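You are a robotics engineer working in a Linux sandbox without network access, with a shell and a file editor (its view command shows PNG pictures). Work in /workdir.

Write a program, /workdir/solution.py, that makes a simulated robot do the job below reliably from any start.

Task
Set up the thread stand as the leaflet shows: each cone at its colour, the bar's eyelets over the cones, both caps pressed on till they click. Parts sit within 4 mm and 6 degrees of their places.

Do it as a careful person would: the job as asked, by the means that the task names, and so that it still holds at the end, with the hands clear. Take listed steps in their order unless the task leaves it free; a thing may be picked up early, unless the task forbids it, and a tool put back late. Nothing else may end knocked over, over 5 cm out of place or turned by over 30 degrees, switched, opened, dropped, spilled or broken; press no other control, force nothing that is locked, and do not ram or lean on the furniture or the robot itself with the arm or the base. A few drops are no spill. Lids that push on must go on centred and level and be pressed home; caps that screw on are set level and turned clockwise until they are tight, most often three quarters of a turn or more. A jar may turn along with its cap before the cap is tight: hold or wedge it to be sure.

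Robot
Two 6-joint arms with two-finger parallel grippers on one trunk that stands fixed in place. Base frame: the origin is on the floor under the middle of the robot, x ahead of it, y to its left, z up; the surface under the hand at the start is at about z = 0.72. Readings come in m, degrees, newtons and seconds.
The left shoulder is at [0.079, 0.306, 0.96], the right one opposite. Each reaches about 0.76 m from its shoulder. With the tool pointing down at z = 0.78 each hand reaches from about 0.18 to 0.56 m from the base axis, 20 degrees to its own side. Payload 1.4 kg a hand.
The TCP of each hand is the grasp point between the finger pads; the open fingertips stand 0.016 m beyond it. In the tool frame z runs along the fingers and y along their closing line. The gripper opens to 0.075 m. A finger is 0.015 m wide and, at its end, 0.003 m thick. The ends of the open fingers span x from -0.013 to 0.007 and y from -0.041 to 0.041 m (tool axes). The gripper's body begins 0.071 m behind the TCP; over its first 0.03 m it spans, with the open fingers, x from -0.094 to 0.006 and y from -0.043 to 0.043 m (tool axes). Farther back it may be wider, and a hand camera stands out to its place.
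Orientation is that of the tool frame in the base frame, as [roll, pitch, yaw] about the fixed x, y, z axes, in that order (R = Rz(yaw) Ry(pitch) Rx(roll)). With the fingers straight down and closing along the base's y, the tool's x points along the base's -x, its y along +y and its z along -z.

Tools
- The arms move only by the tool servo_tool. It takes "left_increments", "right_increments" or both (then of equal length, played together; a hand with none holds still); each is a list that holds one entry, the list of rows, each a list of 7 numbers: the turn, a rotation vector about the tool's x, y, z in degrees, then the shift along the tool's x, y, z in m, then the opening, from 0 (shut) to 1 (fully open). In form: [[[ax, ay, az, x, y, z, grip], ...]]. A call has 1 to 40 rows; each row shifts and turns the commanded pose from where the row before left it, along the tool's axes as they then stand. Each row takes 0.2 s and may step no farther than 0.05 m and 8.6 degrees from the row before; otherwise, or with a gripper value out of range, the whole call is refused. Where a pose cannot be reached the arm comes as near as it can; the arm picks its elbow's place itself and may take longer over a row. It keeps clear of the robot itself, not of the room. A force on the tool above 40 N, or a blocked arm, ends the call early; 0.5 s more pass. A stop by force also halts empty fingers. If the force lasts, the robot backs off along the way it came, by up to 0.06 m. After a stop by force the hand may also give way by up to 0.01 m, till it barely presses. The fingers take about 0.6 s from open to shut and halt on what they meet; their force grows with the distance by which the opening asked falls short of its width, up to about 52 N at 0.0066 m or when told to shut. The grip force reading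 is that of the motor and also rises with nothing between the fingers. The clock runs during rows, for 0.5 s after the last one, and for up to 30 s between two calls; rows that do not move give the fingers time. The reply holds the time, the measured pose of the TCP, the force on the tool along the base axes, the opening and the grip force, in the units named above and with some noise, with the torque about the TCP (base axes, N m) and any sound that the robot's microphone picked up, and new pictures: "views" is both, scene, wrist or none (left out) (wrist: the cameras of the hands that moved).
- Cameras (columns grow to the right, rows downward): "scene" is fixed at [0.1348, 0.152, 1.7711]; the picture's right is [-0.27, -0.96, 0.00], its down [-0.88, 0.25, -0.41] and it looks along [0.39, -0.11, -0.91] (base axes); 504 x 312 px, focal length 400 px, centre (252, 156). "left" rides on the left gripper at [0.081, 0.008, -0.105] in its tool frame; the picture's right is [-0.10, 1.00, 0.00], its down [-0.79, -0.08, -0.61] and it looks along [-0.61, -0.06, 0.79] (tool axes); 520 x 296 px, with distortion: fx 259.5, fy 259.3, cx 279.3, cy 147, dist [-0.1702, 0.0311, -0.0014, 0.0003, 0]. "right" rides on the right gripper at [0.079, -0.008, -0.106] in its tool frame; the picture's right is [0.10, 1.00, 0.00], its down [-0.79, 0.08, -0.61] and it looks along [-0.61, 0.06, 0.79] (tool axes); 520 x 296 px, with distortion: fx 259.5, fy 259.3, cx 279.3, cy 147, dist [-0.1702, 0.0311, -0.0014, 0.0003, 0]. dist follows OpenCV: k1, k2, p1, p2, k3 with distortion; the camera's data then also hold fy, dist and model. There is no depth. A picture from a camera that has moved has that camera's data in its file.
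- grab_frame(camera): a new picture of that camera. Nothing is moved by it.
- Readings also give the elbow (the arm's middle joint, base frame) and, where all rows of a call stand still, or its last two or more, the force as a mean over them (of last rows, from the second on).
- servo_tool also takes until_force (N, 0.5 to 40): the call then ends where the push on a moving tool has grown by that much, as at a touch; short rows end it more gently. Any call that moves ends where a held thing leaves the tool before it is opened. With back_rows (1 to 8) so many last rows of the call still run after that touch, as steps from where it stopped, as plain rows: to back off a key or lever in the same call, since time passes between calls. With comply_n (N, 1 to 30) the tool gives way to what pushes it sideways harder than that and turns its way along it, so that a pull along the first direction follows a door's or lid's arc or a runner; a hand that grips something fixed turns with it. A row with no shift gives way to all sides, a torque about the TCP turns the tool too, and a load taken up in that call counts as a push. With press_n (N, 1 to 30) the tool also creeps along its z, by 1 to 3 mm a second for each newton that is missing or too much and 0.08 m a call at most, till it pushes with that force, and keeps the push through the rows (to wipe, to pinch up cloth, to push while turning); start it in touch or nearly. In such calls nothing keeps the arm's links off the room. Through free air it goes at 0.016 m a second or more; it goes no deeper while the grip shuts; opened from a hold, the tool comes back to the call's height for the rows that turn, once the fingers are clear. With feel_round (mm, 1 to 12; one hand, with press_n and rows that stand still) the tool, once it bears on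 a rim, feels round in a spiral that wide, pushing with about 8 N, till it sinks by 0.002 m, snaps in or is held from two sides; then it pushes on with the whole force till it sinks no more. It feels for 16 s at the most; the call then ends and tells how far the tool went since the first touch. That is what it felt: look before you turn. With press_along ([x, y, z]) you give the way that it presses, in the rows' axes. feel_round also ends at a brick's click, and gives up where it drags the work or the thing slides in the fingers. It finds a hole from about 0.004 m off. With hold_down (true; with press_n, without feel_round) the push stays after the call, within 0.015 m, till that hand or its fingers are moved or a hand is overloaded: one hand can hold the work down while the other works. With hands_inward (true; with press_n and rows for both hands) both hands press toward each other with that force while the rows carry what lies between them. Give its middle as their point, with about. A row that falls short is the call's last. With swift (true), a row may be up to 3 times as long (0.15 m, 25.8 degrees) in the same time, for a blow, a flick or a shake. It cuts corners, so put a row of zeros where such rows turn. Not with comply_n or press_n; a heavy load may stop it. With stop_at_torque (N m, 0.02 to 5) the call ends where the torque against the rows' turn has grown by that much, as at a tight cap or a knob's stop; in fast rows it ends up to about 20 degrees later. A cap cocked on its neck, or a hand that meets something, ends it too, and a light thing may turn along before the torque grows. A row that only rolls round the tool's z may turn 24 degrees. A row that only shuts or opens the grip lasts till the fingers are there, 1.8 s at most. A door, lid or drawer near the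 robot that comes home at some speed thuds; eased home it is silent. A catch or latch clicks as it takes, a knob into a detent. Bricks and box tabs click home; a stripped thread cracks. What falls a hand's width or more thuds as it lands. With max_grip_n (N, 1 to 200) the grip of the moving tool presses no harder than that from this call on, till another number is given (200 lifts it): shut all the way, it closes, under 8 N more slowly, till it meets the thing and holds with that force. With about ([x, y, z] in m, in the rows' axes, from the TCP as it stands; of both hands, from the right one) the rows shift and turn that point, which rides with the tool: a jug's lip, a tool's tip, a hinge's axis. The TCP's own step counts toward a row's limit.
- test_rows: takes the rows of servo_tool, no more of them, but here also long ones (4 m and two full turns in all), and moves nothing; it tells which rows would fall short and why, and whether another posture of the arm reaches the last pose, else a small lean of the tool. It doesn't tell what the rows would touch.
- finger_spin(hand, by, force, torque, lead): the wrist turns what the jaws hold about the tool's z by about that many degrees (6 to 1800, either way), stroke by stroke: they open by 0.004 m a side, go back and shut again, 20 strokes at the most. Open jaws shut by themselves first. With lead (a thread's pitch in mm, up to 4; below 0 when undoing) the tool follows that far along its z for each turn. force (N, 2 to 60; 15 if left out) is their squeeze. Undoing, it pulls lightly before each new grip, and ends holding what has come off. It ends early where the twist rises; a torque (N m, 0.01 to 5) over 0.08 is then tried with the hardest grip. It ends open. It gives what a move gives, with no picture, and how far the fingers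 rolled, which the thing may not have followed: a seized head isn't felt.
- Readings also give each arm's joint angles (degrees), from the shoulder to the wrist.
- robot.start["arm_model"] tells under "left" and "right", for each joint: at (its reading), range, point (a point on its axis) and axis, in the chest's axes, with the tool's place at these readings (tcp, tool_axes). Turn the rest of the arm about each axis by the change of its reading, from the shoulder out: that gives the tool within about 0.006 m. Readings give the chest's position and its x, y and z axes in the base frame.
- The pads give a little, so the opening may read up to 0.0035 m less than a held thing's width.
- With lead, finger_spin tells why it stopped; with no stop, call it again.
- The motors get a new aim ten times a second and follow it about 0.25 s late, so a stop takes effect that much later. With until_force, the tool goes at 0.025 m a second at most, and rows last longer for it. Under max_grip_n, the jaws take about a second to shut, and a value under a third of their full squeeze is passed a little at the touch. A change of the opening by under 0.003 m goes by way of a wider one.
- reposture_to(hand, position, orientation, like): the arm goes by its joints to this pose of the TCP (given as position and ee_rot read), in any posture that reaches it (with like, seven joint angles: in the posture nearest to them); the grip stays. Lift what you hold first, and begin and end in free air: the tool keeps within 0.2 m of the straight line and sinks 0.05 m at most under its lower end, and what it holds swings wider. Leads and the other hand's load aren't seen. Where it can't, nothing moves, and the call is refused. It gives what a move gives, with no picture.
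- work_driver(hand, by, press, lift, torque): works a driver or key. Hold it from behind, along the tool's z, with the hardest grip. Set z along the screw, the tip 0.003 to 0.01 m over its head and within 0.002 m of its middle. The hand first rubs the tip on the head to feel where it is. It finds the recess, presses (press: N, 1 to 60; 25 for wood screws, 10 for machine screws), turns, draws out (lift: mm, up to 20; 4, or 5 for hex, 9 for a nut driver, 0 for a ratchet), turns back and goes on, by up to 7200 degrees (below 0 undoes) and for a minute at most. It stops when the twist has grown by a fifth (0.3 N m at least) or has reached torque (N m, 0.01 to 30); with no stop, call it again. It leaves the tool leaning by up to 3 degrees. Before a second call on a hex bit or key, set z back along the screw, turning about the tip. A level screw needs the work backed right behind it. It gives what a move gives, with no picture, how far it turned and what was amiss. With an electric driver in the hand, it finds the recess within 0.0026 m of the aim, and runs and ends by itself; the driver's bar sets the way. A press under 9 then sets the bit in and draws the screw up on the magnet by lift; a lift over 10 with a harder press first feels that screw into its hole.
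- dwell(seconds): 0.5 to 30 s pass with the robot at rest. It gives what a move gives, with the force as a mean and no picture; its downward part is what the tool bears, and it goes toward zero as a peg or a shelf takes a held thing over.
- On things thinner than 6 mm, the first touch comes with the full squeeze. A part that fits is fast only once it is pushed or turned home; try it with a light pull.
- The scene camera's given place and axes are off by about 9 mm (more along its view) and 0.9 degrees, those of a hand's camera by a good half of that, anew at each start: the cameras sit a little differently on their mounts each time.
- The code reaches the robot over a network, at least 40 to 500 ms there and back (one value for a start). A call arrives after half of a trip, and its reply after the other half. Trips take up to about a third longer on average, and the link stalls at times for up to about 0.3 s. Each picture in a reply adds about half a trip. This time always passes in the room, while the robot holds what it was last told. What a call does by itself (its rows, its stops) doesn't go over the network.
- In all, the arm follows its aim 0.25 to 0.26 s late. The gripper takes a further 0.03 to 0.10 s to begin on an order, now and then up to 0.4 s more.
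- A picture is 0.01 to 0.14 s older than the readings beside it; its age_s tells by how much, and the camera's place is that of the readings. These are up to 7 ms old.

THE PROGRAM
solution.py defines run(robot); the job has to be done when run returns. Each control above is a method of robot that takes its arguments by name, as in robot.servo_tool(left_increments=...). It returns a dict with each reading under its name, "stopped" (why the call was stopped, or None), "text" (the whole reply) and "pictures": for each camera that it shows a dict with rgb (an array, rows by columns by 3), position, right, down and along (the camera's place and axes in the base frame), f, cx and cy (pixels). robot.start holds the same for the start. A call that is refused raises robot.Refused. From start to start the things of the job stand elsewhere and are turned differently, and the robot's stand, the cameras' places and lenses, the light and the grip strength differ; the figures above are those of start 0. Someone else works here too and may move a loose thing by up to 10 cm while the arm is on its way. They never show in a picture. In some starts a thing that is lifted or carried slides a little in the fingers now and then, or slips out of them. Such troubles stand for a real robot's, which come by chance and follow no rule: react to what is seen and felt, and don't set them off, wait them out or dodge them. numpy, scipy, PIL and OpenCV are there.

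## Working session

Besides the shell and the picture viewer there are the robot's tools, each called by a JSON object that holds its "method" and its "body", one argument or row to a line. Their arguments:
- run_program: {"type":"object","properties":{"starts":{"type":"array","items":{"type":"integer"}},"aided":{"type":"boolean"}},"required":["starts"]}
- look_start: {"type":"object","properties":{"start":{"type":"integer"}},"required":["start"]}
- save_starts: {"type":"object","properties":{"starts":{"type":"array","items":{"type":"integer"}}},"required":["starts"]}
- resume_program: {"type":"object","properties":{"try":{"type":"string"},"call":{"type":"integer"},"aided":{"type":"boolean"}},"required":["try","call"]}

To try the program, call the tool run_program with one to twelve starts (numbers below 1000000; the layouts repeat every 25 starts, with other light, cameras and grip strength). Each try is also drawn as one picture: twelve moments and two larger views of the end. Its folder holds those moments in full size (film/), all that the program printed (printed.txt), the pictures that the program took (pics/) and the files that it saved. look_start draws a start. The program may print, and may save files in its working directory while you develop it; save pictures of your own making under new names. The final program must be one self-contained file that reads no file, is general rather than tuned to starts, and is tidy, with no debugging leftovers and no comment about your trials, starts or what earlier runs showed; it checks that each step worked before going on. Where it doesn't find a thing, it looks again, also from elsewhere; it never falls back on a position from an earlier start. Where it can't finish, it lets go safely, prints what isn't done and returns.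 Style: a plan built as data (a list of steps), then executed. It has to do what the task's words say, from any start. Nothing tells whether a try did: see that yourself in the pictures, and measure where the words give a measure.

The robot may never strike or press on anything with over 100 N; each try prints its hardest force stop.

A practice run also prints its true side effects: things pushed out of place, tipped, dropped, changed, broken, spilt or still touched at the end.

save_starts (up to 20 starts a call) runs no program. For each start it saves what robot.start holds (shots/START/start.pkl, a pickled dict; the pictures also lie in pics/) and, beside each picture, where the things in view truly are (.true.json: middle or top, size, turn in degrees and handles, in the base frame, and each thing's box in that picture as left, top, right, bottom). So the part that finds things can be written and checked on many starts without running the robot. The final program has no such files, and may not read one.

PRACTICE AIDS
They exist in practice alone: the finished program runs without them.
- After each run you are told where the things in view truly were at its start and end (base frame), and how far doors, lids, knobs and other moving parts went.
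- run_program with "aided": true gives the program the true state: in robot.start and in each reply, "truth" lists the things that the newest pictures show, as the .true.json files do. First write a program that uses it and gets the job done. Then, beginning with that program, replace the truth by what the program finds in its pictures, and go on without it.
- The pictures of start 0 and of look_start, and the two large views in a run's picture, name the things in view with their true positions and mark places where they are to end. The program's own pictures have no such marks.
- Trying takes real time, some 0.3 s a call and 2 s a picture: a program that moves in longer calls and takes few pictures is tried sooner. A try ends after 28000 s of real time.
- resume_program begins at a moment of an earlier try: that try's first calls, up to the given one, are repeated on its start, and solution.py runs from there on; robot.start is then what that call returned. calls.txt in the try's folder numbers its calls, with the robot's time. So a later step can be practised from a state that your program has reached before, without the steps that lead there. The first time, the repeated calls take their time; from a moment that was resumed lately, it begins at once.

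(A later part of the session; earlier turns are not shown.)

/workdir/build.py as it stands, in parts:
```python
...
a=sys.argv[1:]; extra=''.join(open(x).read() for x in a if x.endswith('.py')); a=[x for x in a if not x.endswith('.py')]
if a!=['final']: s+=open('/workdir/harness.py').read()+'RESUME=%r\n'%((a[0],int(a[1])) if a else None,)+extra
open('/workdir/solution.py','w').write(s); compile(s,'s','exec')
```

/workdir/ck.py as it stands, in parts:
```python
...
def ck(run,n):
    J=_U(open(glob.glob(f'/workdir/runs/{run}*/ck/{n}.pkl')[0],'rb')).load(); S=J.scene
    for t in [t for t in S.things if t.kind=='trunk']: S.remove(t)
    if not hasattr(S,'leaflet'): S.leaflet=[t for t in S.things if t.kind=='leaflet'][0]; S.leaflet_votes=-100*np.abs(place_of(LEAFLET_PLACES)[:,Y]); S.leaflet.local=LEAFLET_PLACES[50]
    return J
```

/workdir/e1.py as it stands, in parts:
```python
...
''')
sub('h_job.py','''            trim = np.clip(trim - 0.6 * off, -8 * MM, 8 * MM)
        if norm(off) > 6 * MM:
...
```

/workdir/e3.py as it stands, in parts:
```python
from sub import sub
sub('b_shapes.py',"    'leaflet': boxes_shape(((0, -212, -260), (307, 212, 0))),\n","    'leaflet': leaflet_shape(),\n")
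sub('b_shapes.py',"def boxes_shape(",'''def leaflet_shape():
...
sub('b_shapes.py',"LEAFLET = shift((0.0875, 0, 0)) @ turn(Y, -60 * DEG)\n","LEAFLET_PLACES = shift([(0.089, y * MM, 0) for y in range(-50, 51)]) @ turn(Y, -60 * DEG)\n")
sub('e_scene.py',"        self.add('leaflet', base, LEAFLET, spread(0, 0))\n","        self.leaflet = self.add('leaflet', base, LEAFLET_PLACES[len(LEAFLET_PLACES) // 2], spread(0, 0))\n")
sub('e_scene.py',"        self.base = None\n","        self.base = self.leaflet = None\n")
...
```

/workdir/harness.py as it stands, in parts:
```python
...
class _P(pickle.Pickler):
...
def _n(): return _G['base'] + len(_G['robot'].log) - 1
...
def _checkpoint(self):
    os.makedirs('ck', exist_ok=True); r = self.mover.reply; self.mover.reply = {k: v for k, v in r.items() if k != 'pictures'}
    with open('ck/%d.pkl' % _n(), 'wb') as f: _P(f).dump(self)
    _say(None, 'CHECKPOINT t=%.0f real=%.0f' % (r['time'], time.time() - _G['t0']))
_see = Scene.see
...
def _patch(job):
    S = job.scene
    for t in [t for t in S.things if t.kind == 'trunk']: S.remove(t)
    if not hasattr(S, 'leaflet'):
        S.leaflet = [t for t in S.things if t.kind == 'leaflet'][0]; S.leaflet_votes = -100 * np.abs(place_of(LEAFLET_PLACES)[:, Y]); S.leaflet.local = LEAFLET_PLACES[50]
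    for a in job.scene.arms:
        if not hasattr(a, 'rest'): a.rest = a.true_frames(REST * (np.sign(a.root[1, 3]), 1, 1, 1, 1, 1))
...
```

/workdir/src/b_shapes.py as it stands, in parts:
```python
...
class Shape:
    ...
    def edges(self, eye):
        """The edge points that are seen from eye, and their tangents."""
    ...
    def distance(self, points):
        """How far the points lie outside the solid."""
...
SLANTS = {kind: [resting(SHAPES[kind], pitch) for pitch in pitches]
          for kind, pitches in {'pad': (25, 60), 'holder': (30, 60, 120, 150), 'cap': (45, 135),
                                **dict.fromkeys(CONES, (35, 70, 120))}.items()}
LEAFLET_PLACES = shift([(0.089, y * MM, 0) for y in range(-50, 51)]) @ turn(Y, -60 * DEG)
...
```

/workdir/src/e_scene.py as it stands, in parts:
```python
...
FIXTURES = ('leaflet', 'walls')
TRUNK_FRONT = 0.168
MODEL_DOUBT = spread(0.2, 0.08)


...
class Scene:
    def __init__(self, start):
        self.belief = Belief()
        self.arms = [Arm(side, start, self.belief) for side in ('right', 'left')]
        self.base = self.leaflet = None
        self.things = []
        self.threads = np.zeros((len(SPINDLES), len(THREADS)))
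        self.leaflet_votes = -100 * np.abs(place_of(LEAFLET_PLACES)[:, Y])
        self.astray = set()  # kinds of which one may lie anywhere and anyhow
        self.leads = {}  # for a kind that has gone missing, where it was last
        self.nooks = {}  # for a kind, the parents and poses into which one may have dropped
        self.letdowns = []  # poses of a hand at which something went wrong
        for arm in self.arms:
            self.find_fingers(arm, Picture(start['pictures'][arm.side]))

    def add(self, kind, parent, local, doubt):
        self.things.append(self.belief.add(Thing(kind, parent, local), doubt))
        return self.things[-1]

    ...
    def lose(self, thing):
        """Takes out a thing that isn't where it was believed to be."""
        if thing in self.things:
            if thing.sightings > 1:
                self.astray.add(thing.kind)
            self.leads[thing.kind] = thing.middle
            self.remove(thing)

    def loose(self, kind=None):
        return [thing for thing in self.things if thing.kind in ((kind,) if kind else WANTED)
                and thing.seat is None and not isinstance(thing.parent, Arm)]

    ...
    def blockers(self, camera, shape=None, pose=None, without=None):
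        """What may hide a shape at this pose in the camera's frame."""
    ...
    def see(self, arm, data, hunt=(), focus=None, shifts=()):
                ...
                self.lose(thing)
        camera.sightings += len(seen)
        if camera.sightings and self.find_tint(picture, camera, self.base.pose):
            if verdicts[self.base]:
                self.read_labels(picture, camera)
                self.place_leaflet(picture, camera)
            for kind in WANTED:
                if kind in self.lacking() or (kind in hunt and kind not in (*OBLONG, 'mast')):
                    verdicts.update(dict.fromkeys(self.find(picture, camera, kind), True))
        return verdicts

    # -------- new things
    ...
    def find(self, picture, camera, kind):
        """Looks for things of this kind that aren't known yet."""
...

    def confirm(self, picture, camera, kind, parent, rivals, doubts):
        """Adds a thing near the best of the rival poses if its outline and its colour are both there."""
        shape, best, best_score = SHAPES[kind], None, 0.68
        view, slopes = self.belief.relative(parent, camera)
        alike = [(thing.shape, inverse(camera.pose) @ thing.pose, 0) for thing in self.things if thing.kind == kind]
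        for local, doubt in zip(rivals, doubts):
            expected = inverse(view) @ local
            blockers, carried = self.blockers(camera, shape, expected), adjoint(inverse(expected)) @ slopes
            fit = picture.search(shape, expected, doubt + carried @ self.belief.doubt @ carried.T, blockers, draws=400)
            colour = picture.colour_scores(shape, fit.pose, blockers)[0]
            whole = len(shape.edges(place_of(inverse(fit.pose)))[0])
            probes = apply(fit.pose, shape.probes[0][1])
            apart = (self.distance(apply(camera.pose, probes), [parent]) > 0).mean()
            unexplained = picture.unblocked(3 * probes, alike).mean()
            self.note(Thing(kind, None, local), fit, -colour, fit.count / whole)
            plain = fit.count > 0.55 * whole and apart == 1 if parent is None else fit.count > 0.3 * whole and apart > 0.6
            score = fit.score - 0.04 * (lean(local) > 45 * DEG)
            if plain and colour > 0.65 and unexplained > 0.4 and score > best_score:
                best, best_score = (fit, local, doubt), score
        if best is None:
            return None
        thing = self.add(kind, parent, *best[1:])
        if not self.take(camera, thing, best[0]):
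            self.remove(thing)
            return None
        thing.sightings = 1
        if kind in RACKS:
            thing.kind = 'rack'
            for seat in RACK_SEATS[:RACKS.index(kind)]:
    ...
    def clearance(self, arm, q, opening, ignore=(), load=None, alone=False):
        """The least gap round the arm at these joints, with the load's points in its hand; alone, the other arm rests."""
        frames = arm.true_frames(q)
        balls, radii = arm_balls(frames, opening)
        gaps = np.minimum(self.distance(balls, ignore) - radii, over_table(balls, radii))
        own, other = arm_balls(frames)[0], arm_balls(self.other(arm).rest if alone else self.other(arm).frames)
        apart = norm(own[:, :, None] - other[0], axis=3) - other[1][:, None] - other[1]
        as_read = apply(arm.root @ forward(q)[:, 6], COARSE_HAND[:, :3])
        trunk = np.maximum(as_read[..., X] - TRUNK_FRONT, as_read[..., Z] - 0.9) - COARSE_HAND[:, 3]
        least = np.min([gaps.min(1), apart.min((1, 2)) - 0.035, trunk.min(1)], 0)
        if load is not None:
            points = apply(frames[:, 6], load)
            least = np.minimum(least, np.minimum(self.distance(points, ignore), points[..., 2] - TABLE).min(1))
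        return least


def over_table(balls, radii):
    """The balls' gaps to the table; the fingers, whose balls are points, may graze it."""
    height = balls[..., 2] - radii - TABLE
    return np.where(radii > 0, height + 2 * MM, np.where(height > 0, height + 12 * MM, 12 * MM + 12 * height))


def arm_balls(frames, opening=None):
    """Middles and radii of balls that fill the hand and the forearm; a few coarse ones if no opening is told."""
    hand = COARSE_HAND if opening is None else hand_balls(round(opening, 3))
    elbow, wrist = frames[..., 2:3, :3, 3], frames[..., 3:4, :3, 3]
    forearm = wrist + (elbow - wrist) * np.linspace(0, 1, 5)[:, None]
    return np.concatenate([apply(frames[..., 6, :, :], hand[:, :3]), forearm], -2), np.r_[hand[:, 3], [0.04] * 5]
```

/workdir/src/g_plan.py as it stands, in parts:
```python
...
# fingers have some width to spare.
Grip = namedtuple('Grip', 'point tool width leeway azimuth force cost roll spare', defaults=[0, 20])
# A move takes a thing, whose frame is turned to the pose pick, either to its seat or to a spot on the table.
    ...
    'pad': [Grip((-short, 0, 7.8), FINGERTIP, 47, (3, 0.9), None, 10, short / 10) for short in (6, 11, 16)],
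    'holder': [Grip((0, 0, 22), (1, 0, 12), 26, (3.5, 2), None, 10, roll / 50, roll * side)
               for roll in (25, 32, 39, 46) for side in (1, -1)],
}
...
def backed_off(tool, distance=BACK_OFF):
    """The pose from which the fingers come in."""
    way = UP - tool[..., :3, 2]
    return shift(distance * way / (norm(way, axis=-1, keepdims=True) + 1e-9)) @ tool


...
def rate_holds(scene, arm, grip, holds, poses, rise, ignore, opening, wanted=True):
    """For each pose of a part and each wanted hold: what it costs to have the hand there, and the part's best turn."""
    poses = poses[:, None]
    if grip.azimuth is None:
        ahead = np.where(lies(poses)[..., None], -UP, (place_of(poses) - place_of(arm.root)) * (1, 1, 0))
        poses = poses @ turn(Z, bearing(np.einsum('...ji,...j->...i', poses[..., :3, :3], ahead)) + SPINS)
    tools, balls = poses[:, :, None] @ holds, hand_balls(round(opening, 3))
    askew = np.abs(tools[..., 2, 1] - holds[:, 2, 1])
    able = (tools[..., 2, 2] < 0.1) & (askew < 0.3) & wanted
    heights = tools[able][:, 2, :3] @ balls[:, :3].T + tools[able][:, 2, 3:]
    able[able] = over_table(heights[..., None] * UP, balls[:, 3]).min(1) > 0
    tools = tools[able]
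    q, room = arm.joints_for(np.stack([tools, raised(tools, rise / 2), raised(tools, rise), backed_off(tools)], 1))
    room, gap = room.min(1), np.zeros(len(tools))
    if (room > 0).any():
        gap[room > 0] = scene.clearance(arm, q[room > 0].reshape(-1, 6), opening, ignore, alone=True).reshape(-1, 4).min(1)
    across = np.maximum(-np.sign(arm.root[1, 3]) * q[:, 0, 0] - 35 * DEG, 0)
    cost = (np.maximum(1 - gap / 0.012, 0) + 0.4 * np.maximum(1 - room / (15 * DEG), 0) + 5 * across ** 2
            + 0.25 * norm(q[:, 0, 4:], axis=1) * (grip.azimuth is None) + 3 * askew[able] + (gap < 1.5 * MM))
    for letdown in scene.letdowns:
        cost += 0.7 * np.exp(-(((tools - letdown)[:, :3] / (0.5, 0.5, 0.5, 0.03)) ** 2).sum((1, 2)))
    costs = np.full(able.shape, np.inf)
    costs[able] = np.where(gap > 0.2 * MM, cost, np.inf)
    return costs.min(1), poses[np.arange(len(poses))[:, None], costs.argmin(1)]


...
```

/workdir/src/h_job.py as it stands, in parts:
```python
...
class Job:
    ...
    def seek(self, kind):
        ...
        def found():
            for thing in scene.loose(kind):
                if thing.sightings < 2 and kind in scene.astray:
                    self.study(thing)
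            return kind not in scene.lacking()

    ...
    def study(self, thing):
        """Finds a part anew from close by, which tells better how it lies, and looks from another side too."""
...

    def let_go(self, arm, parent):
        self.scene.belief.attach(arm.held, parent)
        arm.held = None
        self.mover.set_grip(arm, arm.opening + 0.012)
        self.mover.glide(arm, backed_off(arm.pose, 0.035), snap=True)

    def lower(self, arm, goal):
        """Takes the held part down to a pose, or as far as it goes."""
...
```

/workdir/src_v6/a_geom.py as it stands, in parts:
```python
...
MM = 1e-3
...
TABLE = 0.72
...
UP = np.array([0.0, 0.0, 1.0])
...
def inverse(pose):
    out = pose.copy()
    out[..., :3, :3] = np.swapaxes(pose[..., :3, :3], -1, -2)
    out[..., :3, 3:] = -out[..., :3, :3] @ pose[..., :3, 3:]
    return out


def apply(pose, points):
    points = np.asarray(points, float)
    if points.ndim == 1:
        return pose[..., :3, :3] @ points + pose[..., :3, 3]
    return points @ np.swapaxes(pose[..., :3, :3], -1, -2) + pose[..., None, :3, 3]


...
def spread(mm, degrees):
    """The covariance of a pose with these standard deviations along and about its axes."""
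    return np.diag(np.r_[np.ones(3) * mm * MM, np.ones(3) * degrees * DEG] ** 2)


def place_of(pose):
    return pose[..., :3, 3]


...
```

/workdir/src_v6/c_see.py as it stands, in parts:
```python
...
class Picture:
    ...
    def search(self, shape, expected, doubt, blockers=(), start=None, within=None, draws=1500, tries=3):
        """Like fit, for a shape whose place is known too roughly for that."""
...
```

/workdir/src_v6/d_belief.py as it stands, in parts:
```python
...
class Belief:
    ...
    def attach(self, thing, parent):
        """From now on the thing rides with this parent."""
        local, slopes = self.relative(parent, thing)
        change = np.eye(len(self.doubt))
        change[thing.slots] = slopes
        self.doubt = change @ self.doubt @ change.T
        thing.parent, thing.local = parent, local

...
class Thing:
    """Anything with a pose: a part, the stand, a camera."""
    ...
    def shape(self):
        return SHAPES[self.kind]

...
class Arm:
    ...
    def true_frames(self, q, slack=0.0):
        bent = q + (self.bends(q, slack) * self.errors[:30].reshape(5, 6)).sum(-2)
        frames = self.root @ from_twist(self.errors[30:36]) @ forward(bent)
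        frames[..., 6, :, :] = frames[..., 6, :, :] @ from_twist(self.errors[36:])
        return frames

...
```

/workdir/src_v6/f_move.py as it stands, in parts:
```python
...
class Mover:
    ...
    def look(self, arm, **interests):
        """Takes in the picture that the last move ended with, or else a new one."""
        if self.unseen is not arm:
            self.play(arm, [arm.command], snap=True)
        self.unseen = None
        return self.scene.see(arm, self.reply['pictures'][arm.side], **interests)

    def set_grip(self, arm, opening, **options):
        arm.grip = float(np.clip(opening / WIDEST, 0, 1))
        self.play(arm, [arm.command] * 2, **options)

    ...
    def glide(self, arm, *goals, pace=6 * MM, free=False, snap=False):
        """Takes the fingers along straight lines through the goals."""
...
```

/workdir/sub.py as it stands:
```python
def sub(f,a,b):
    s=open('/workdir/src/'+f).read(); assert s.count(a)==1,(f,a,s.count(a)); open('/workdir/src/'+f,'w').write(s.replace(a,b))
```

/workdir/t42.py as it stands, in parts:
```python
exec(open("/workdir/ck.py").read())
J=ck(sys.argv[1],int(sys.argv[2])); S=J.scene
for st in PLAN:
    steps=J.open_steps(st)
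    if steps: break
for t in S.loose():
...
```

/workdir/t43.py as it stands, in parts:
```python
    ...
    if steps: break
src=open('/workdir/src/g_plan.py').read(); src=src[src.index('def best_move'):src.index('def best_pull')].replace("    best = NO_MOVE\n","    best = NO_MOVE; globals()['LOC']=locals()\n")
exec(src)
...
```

View /workdir/v/a.png

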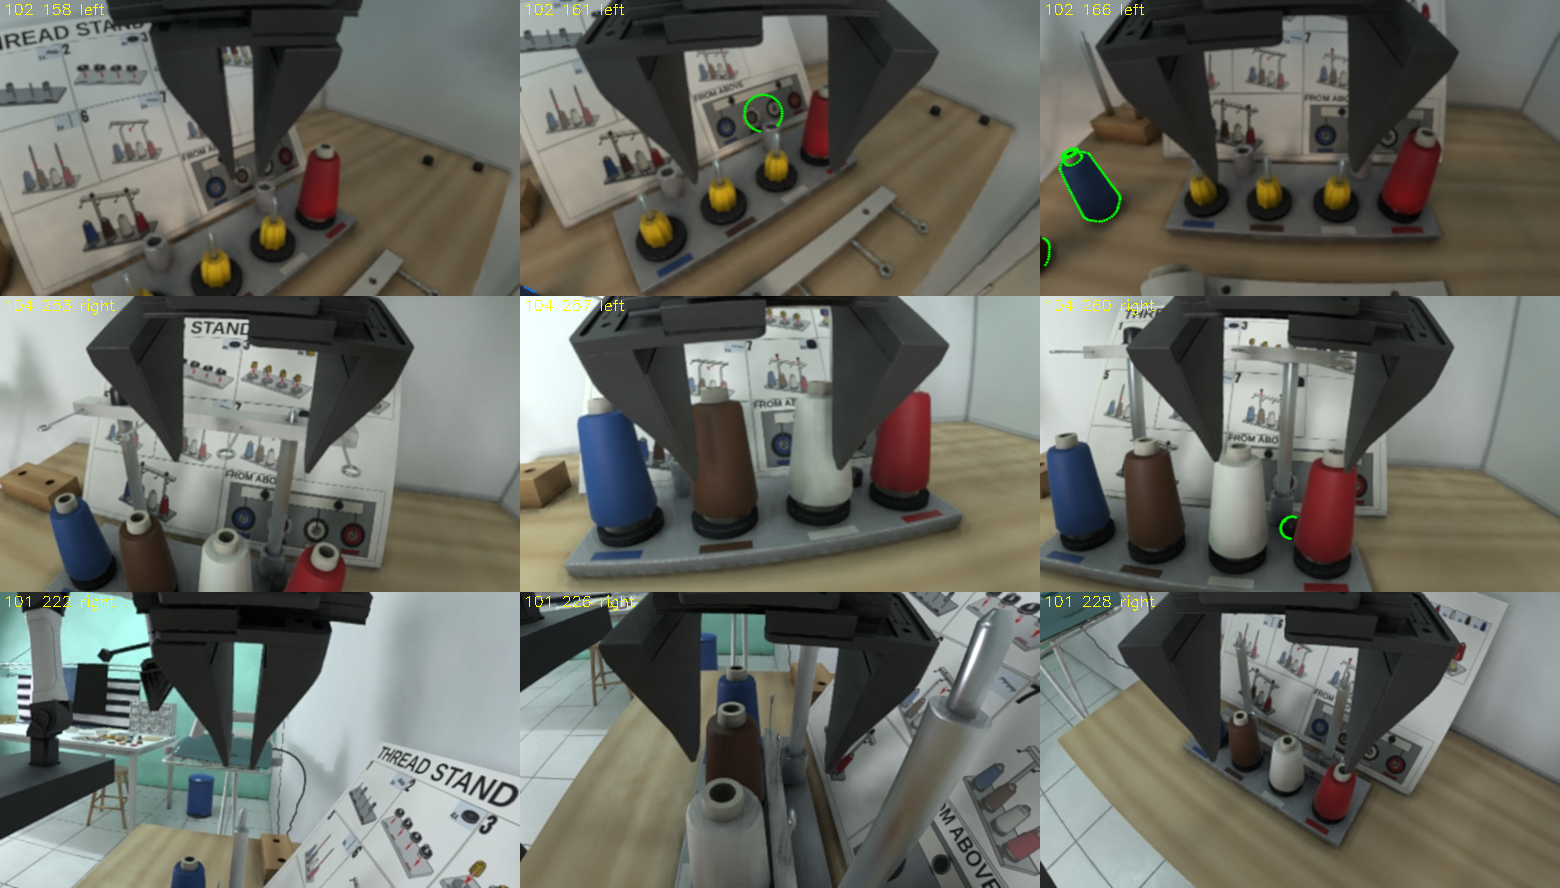

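```bash
cd /workdir && python - <<'E'
from sub import sub
# crash
sub('h_job.py',"""            for thing in scene.loose(kind):
                if thing.sightings < 2 and kind in scene.astray:
                    self.study(thing)
""","""            for thing in scene.loose(kind):
                if thing in scene.things and thing.sightings < 2 and kind in scene.astray:
                    self.study(thing)
""")
# memory
sub('e_scene.py','''        frames = arm.true_frames(q)
        balls, radii = arm_balls(frames, opening)
        gaps = np.minimum(self.distance(balls, ignore) - radii, over_table(balls, radii))
''','''        if len(q) > BATCH:
            return np.concatenate([self.clearance(arm, q[i:i + BATCH], opening, ignore, load, alone)
                                   for i in range(0, len(q), BATCH)])
        frames = arm.true_frames(q)
        balls, radii = arm_balls(frames, opening)
        gaps = np.minimum(self.distance(balls, ignore) - radii, over_table(balls[..., Z], radii))
''')
sub('e_scene.py','''def over_table(balls, radii):
    """The balls' gaps to the table; the fingers, whose balls are points, may graze it."""
    height = balls[..., 2] - radii - TABLE
''','''def over_table(heights, radii):
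    """The gaps to the table of balls at these heights; the fingers, whose balls are points, may graze it."""
    height = heights - radii - TABLE
''')
sub('e_scene.py',"TRUNK_FRONT = 0.168\n","TRUNK_FRONT = 0.168\nBATCH = 400\n")
sub('g_plan.py','''    heights = tools[able][:, 2, :3] @ balls[:, :3].T + tools[able][:, 2, 3:]
    able[able] = over_table(heights[..., None] * UP, balls[:, 3]).min(1) > 0
''','''    able[able] = (tools[able][:, 2, :3] @ balls[:, :3].T - balls[:, 3]).min(1) + tools[able][:, 2, 3] > TABLE - 2 * MM
''')
# pinch
sub('g_plan.py',"[Grip((0, 0, 22), (1, 0, 12), 26, (3.5, 2), None, 10, roll / 50, roll * side)\n               for roll in (25, 32, 39, 46) for side in (1, -1)],",
 "[Grip((0, 0, 23), (0, 0, depth), 27, (3.5, 2), None, 7, roll / 50 + depth / 3 - 2, roll * side, 16)\n               for depth in (6, 9, 12) for roll in (25, 32, 39, 46) for side in (1, -1)],")
# release
sub('h_job.py','''    def let_go(self, arm, parent):
        self.scene.belief.attach(arm.held, parent)
        arm.held = None
        self.mover.set_grip(arm, arm.opening + 0.012)
        self.mover.glide(arm, backed_off(arm.pose, 0.035), snap=True)
''','''    def withdraw(self, arm):
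        """Opens the fingers a little, at a second try if the first is stopped, and draws them back."""
        opening = arm.opening + 0.012
        try:
            self.mover.set_grip(arm, opening)
        except Mishap:
            self.mover.set_grip(arm, opening)
        self.mover.glide(arm, backed_off(arm.pose, 0.035), snap=True)

    def let_go(self, arm, parent):
        self.scene.belief.attach(arm.held, parent)
        arm.held = None
        self.withdraw(arm)
''')
sub('h_job.py','''                    self.mover.set_grip(arm, arm.opening + 0.012)
                    self.mover.glide(arm, backed_off(arm.pose, 0.035), snap=True)
                    self.mover.look(arm)
''','''                    self.withdraw(arm)
                    self.mover.look(arm)
''')
# album
sub('e_scene.py',"        self.letdowns = []  # poses of a hand at which something went wrong\n","        self.letdowns = []  # poses of a hand at which something went wrong\n        self.album = []  # the last pictures since anything has moved, with their cameras\n")
sub('e_scene.py',"""                self.astray.add(thing.kind)
""","""                self.astray.add(thing.kind)
                self.album.clear()
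""")
sub('e_scene.py',"""                    verdicts.update(dict.fromkeys(self.find(picture, camera, kind), True))
""","""                    verdicts.update(dict.fromkeys(self.find(picture, camera, kind), True))
        self.album = [] if arm.held else self.album[-5:] + [(picture, Thing('camera', None, camera.pose))]
""")
sub('e_scene.py',"""            if plain and colour > 0.65 and unexplained > 0.4 and score > best_score:
                best, best_score = (fit, local, doubt), score
""","""            if plain and colour > 0.65 and unexplained > 0.4 and score > best_score:
                if parent or kind not in self.astray or self.credible(shape, camera.pose @ fit.pose, doubt):
                    best, best_score = (fit, local, doubt), score
""")
sub('e_scene.py','''    def confirm(self, picture''','''    def credible(self, shape, pose, doubt):
        """Whether there is room for the shape at this pose, and none of the last pictures shows the place empty."""
        hull = apply(pose, shape.hull)
        if min(self.distance(hull).min(), hull[:, Z].min() - TABLE) < -6 * MM:
            return False
        for picture, camera in self.album:
            expected = inverse(camera.pose) @ pose
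            fit = picture.search(shape, expected, doubt / 4 + spread(1, 0), self.blockers(camera, shape, expected), draws=200)
            if fit.count > 0.35 * len(shape.edges(place_of(inverse(fit.pose)))[0]) and fit.score < 0.6:
                return False
        return True

    def confirm(self, picture''')
sub('b_shapes.py',"'cap': (45, 135),\n                                **dict","'cap': (45, 135),\n                                'mast': (30, 150), **dict")
E
python - <<'E'
import re
for f,a in (('/workdir/ck.py','    return J'),('/workdir/harness.py',"    for a in job.scene.arms:")):
    s=open(f).read()
    s=s.replace(a,"    S.album=[]\n"+a); open(f,'w').write(s)
s=open('/workdir/harness.py').read()
s=s.replace("    with open('ck/%d.pkl' % _n(), 'wb') as f: _P(f).dump(self)\n","    album, self.scene.album = self.scene.album, []\n    with open('ck/%d.pkl' % _n(), 'wb') as f: _P(f).dump(self)\n    self.scene.album = album\n"); open('/workdir/harness.py','w').write(s)
E
sed -i "s/Grip = namedtuple/Grip = namedtuple/" src/g_plan.py; python t42.py 025_start110 184; python t42.py 025_start109 136; for a in "107 184 193" "105 174 206" "108 169 176" "100 176 182" "111 170 176" "103 172 183"; do set -- $a; echo == $1; python rp.py 025_start$1 $2 $3 mast | cut -c1-200; done
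```

```text
brown cone [-137.05   79.96   21.61] [-0.96  0.25 -0.1 ] 2 0
('cone', 1) 1.98 Grip(point=(0, 0, 60), tool=(-3, 0, 2), width=40, leeway=(4, 4), azimuth=None, force=35, cost=0, roll=0, spare=20) 11s
left tilt 109.99999999999996 tool z [-0.23  0.07 -0.97] y [0.27 0.96 0.  ] (array([0.39, 0.22, 0.75]), np.float64(96.0))
peak MB 323
holder [ 232.43 -424.63   14.3 ] [ 0. -0.  1.] 19 0
('holder', 3) 2.13 Grip(point=(0, 0, 23), tool=(0, 0, 6), width=27, leeway=(3.5, 2), azimuth=None, force=7, cost=0.6400000000000001, roll=-32, spare=16) 60s
right tilt 59.99999999999998 tool z [ 0.86  0.05 -0.5 ] y [-0.32  0.83 -0.46] (array([ 0.74, -0.35,  0.72]), np.float64(0.07749663491833766))
peak MB 330
== 107
187 9.7s [(array([ 77., -35.,  21.]), 90, 1, 0)]
189 0.3s [(array([ 76., -43.,  21.]), 90, 2, 0)]
190 0.2s [(array([ 77., -43.,  21.]), 90, 3, 0)]
192 0.1s [(array([ 77., -43.,  21.]), 90, 3, 0)]
193 0.0s [(array([ 77., -43.,  21.]), 90, 3, 0)]
== 105
178 11.7s [(array([-188.,  323.,   17.]), 85, 1, 0), (array([ 80., -57.,  98.]), 30, 1, 0), (array([-22., -57., 101.]), 26, 1, 0)]
180 0.2s [(array([ 80., -57.,  98.]), 30, 1, 0), (array([-22., -57., 101.]), 26, 1, 0)]
185 0.0s [(array([ 80., -57.,  98.]), 30, 1, 0), (array([-22., -57., 101.]), 26, 1, 0)]
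186 0.2s [(array([ 80., -57.,  98.]), 30, 1, 0), (array([-22., -57., 101.]), 26, 1, 0)]
187 0.3s [(array([-22., -57., 101.]), 26, 1, 0)]
189 0.0s [(array([-22., -57., 101.]), 26, 1, 0)]
190 0.0s [(array([-22., -57., 101.]), 26, 1, 0)]
191 20.8s [(array([23., -9., 98.]), 30, 1, 0), (array([49., 14., 91.]), 48, 1, 0)]
193 0.3s [(array([23., -9., 98.]), 30, 1, 0)]
195 0.1s [(array([ 23., -10.,  98.]), 30, 2, 0)]
197 0.2s [(array([ 23., -10.,  98.]), 30, 2, 0)]
199 0.1s [(array([ 23., -10.,  98.]), 30, 2, 0)]
200 0.1s [(array([ 23., -10.,  98.]), 30, 2, 0)]
201 0.0s [(array([ 23., -10.,  98.]), 30, 2, 0)]
202 0.0s [(array([ 23., -10.,  98.]), 30, 2, 0)]
203 0.1s [(array([ 23., -10.,  98.]), 30, 2, 0)]
205 11.6s [(array([ 23., -10.,  98.]), 30, 2, 1), (array([ 53., -38.,  95.]), 21, 1, 0), (array([  83., -109.,   21.]), 90, 1, 0)]
206 0.3s [(array([ 53., -38.,  95.]), 21, 2, 0), (array([  82., -109.,   21.]), 90, 2, 0)]
== 108
172 12.3s [(array([121., 206.,  84.]), 30, 1, 0), (array([ 85., 228.,  86.]), 140, 1, 0)]
173 0.3s [(array([121., 206.,  84.]), 30, 1, 0)]
175 0.1s [(array([121., 206.,  84.]), 30, 1, 0)]
176 0.1s [(array([121., 206.,  84.]), 30, 2, 0)]
== 100
179 11.5s [(array([ 80., -97.,  23.]), 94, 1, 0), (array([ 68., 107., 107.]), 0, 1, 0)]
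181 0.2s [(array([  85., -104.,   17.]), 92, 2, 0), (array([ 68., 107., 107.]), 0, 1, 0)]
182 0.1s [(array([  86., -104.,   17.]), 92, 3, 0), (array([ 68., 107., 107.]), 0, 1, 0)]
== 111
173 12.1s [(array([-34.,  -2.,  21.]), 90, 1, 0), (array([ 74., -23.,  24.]), 88, 1, 0)]
175 0.3s [(array([ 77., -31.,  18.]), 91, 2, 0)]
176 0.1s [(array([ 77., -31.,  18.]), 91, 2, 0)]
== 103
175 8.2s [(array([ 83., -83.,  21.]), 90, 1, 0)]
177 0.1s [(array([ 83., -82.,  21.]), 90, 2, 0)]
178 7.5s [(array([ 83., -82.,  21.]), 90, 2, 1)]
180 0.1s [(array([ 83., -82.,  21.]), 90, 3, 0)]
182 0.1s [(array([ 83., -82.,  21.]), 90, 4, 0)]
183 9.2s [(array([ 83., -82.,  21.]), 90, 4, 1), (array([-194.,  154.,    7.]), 90, 1, 0)]
```

```bash
cd /workdir; ls; wc -l src/*; cat build.py
```

```text
__pycache__
ba0.pkl
ba0.py
bases.pkl
build.py
cal1.py
cal2.py
cal3.py
ck.py
dev.py
e1.py
e2.py
e3.py
fing.pkl
fing.py
fr.py
harness.py
kin.py
lag.py
lag2.py
lag3.py
leaf0.py
lv.py
mv.py
ov.py
pics
rl.py
rp.py
runs
sd.py
shfit.py
shots
sm.py
solution.py
src
src_v1
src_v2
src_v3
src_v4
src_v5
src_v6
start0
sub.py
syn.py
syn2.py
t1.py
t10.py
t11.py
t12.py
t13.py
t14.py
t15.py
t16.py
t17.py
t18.py
t19.py
t2.py
t20.py
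t21.py
t22.py
t23.py
t24.py
t25.py
t26.py
t27.py
t28.py
t29.py
t3.py
t30.py
t31.py
t32.py
t33.py
t34.py
t4.py
t40.py
t41.py
t42.py
t43.py
t44.py
t45.py
t5.py
t6.py
t7.py
t8.py
t9.py
tab.py
up.py
v
vis.py
x1.py
x2.py
x3.py
x4.py
   169 src/a_geom.py
   334 src/b_shapes.py
   172 src/c_see.py
   226 src/d_belief.py
   406 src/e_scene.py
   180 src/f_move.py
   207 src/g_plan.py
   528 src/h_job.py
  2222 total
# build.py [final] | [RUN CALL] [extra.py]
import glob,sys
s=''.join(open(f).read() for f in sorted(glob.glob('/workdir/src/[a-y]_*.py')))
a=sys.argv[1:]; extra=''.join(open(x).read() for x in a if x.endswith('.py')); a=[x for x in a if not x.endswith('.py')]
if a!=['final']: s+=open('/workdir/harness.py').read()+'RESUME=%r\n'%((a[0],int(a[1])) if a else None,)+extra
open('/workdir/solution.py','w').write(s); compile(s,'s','exec')
```

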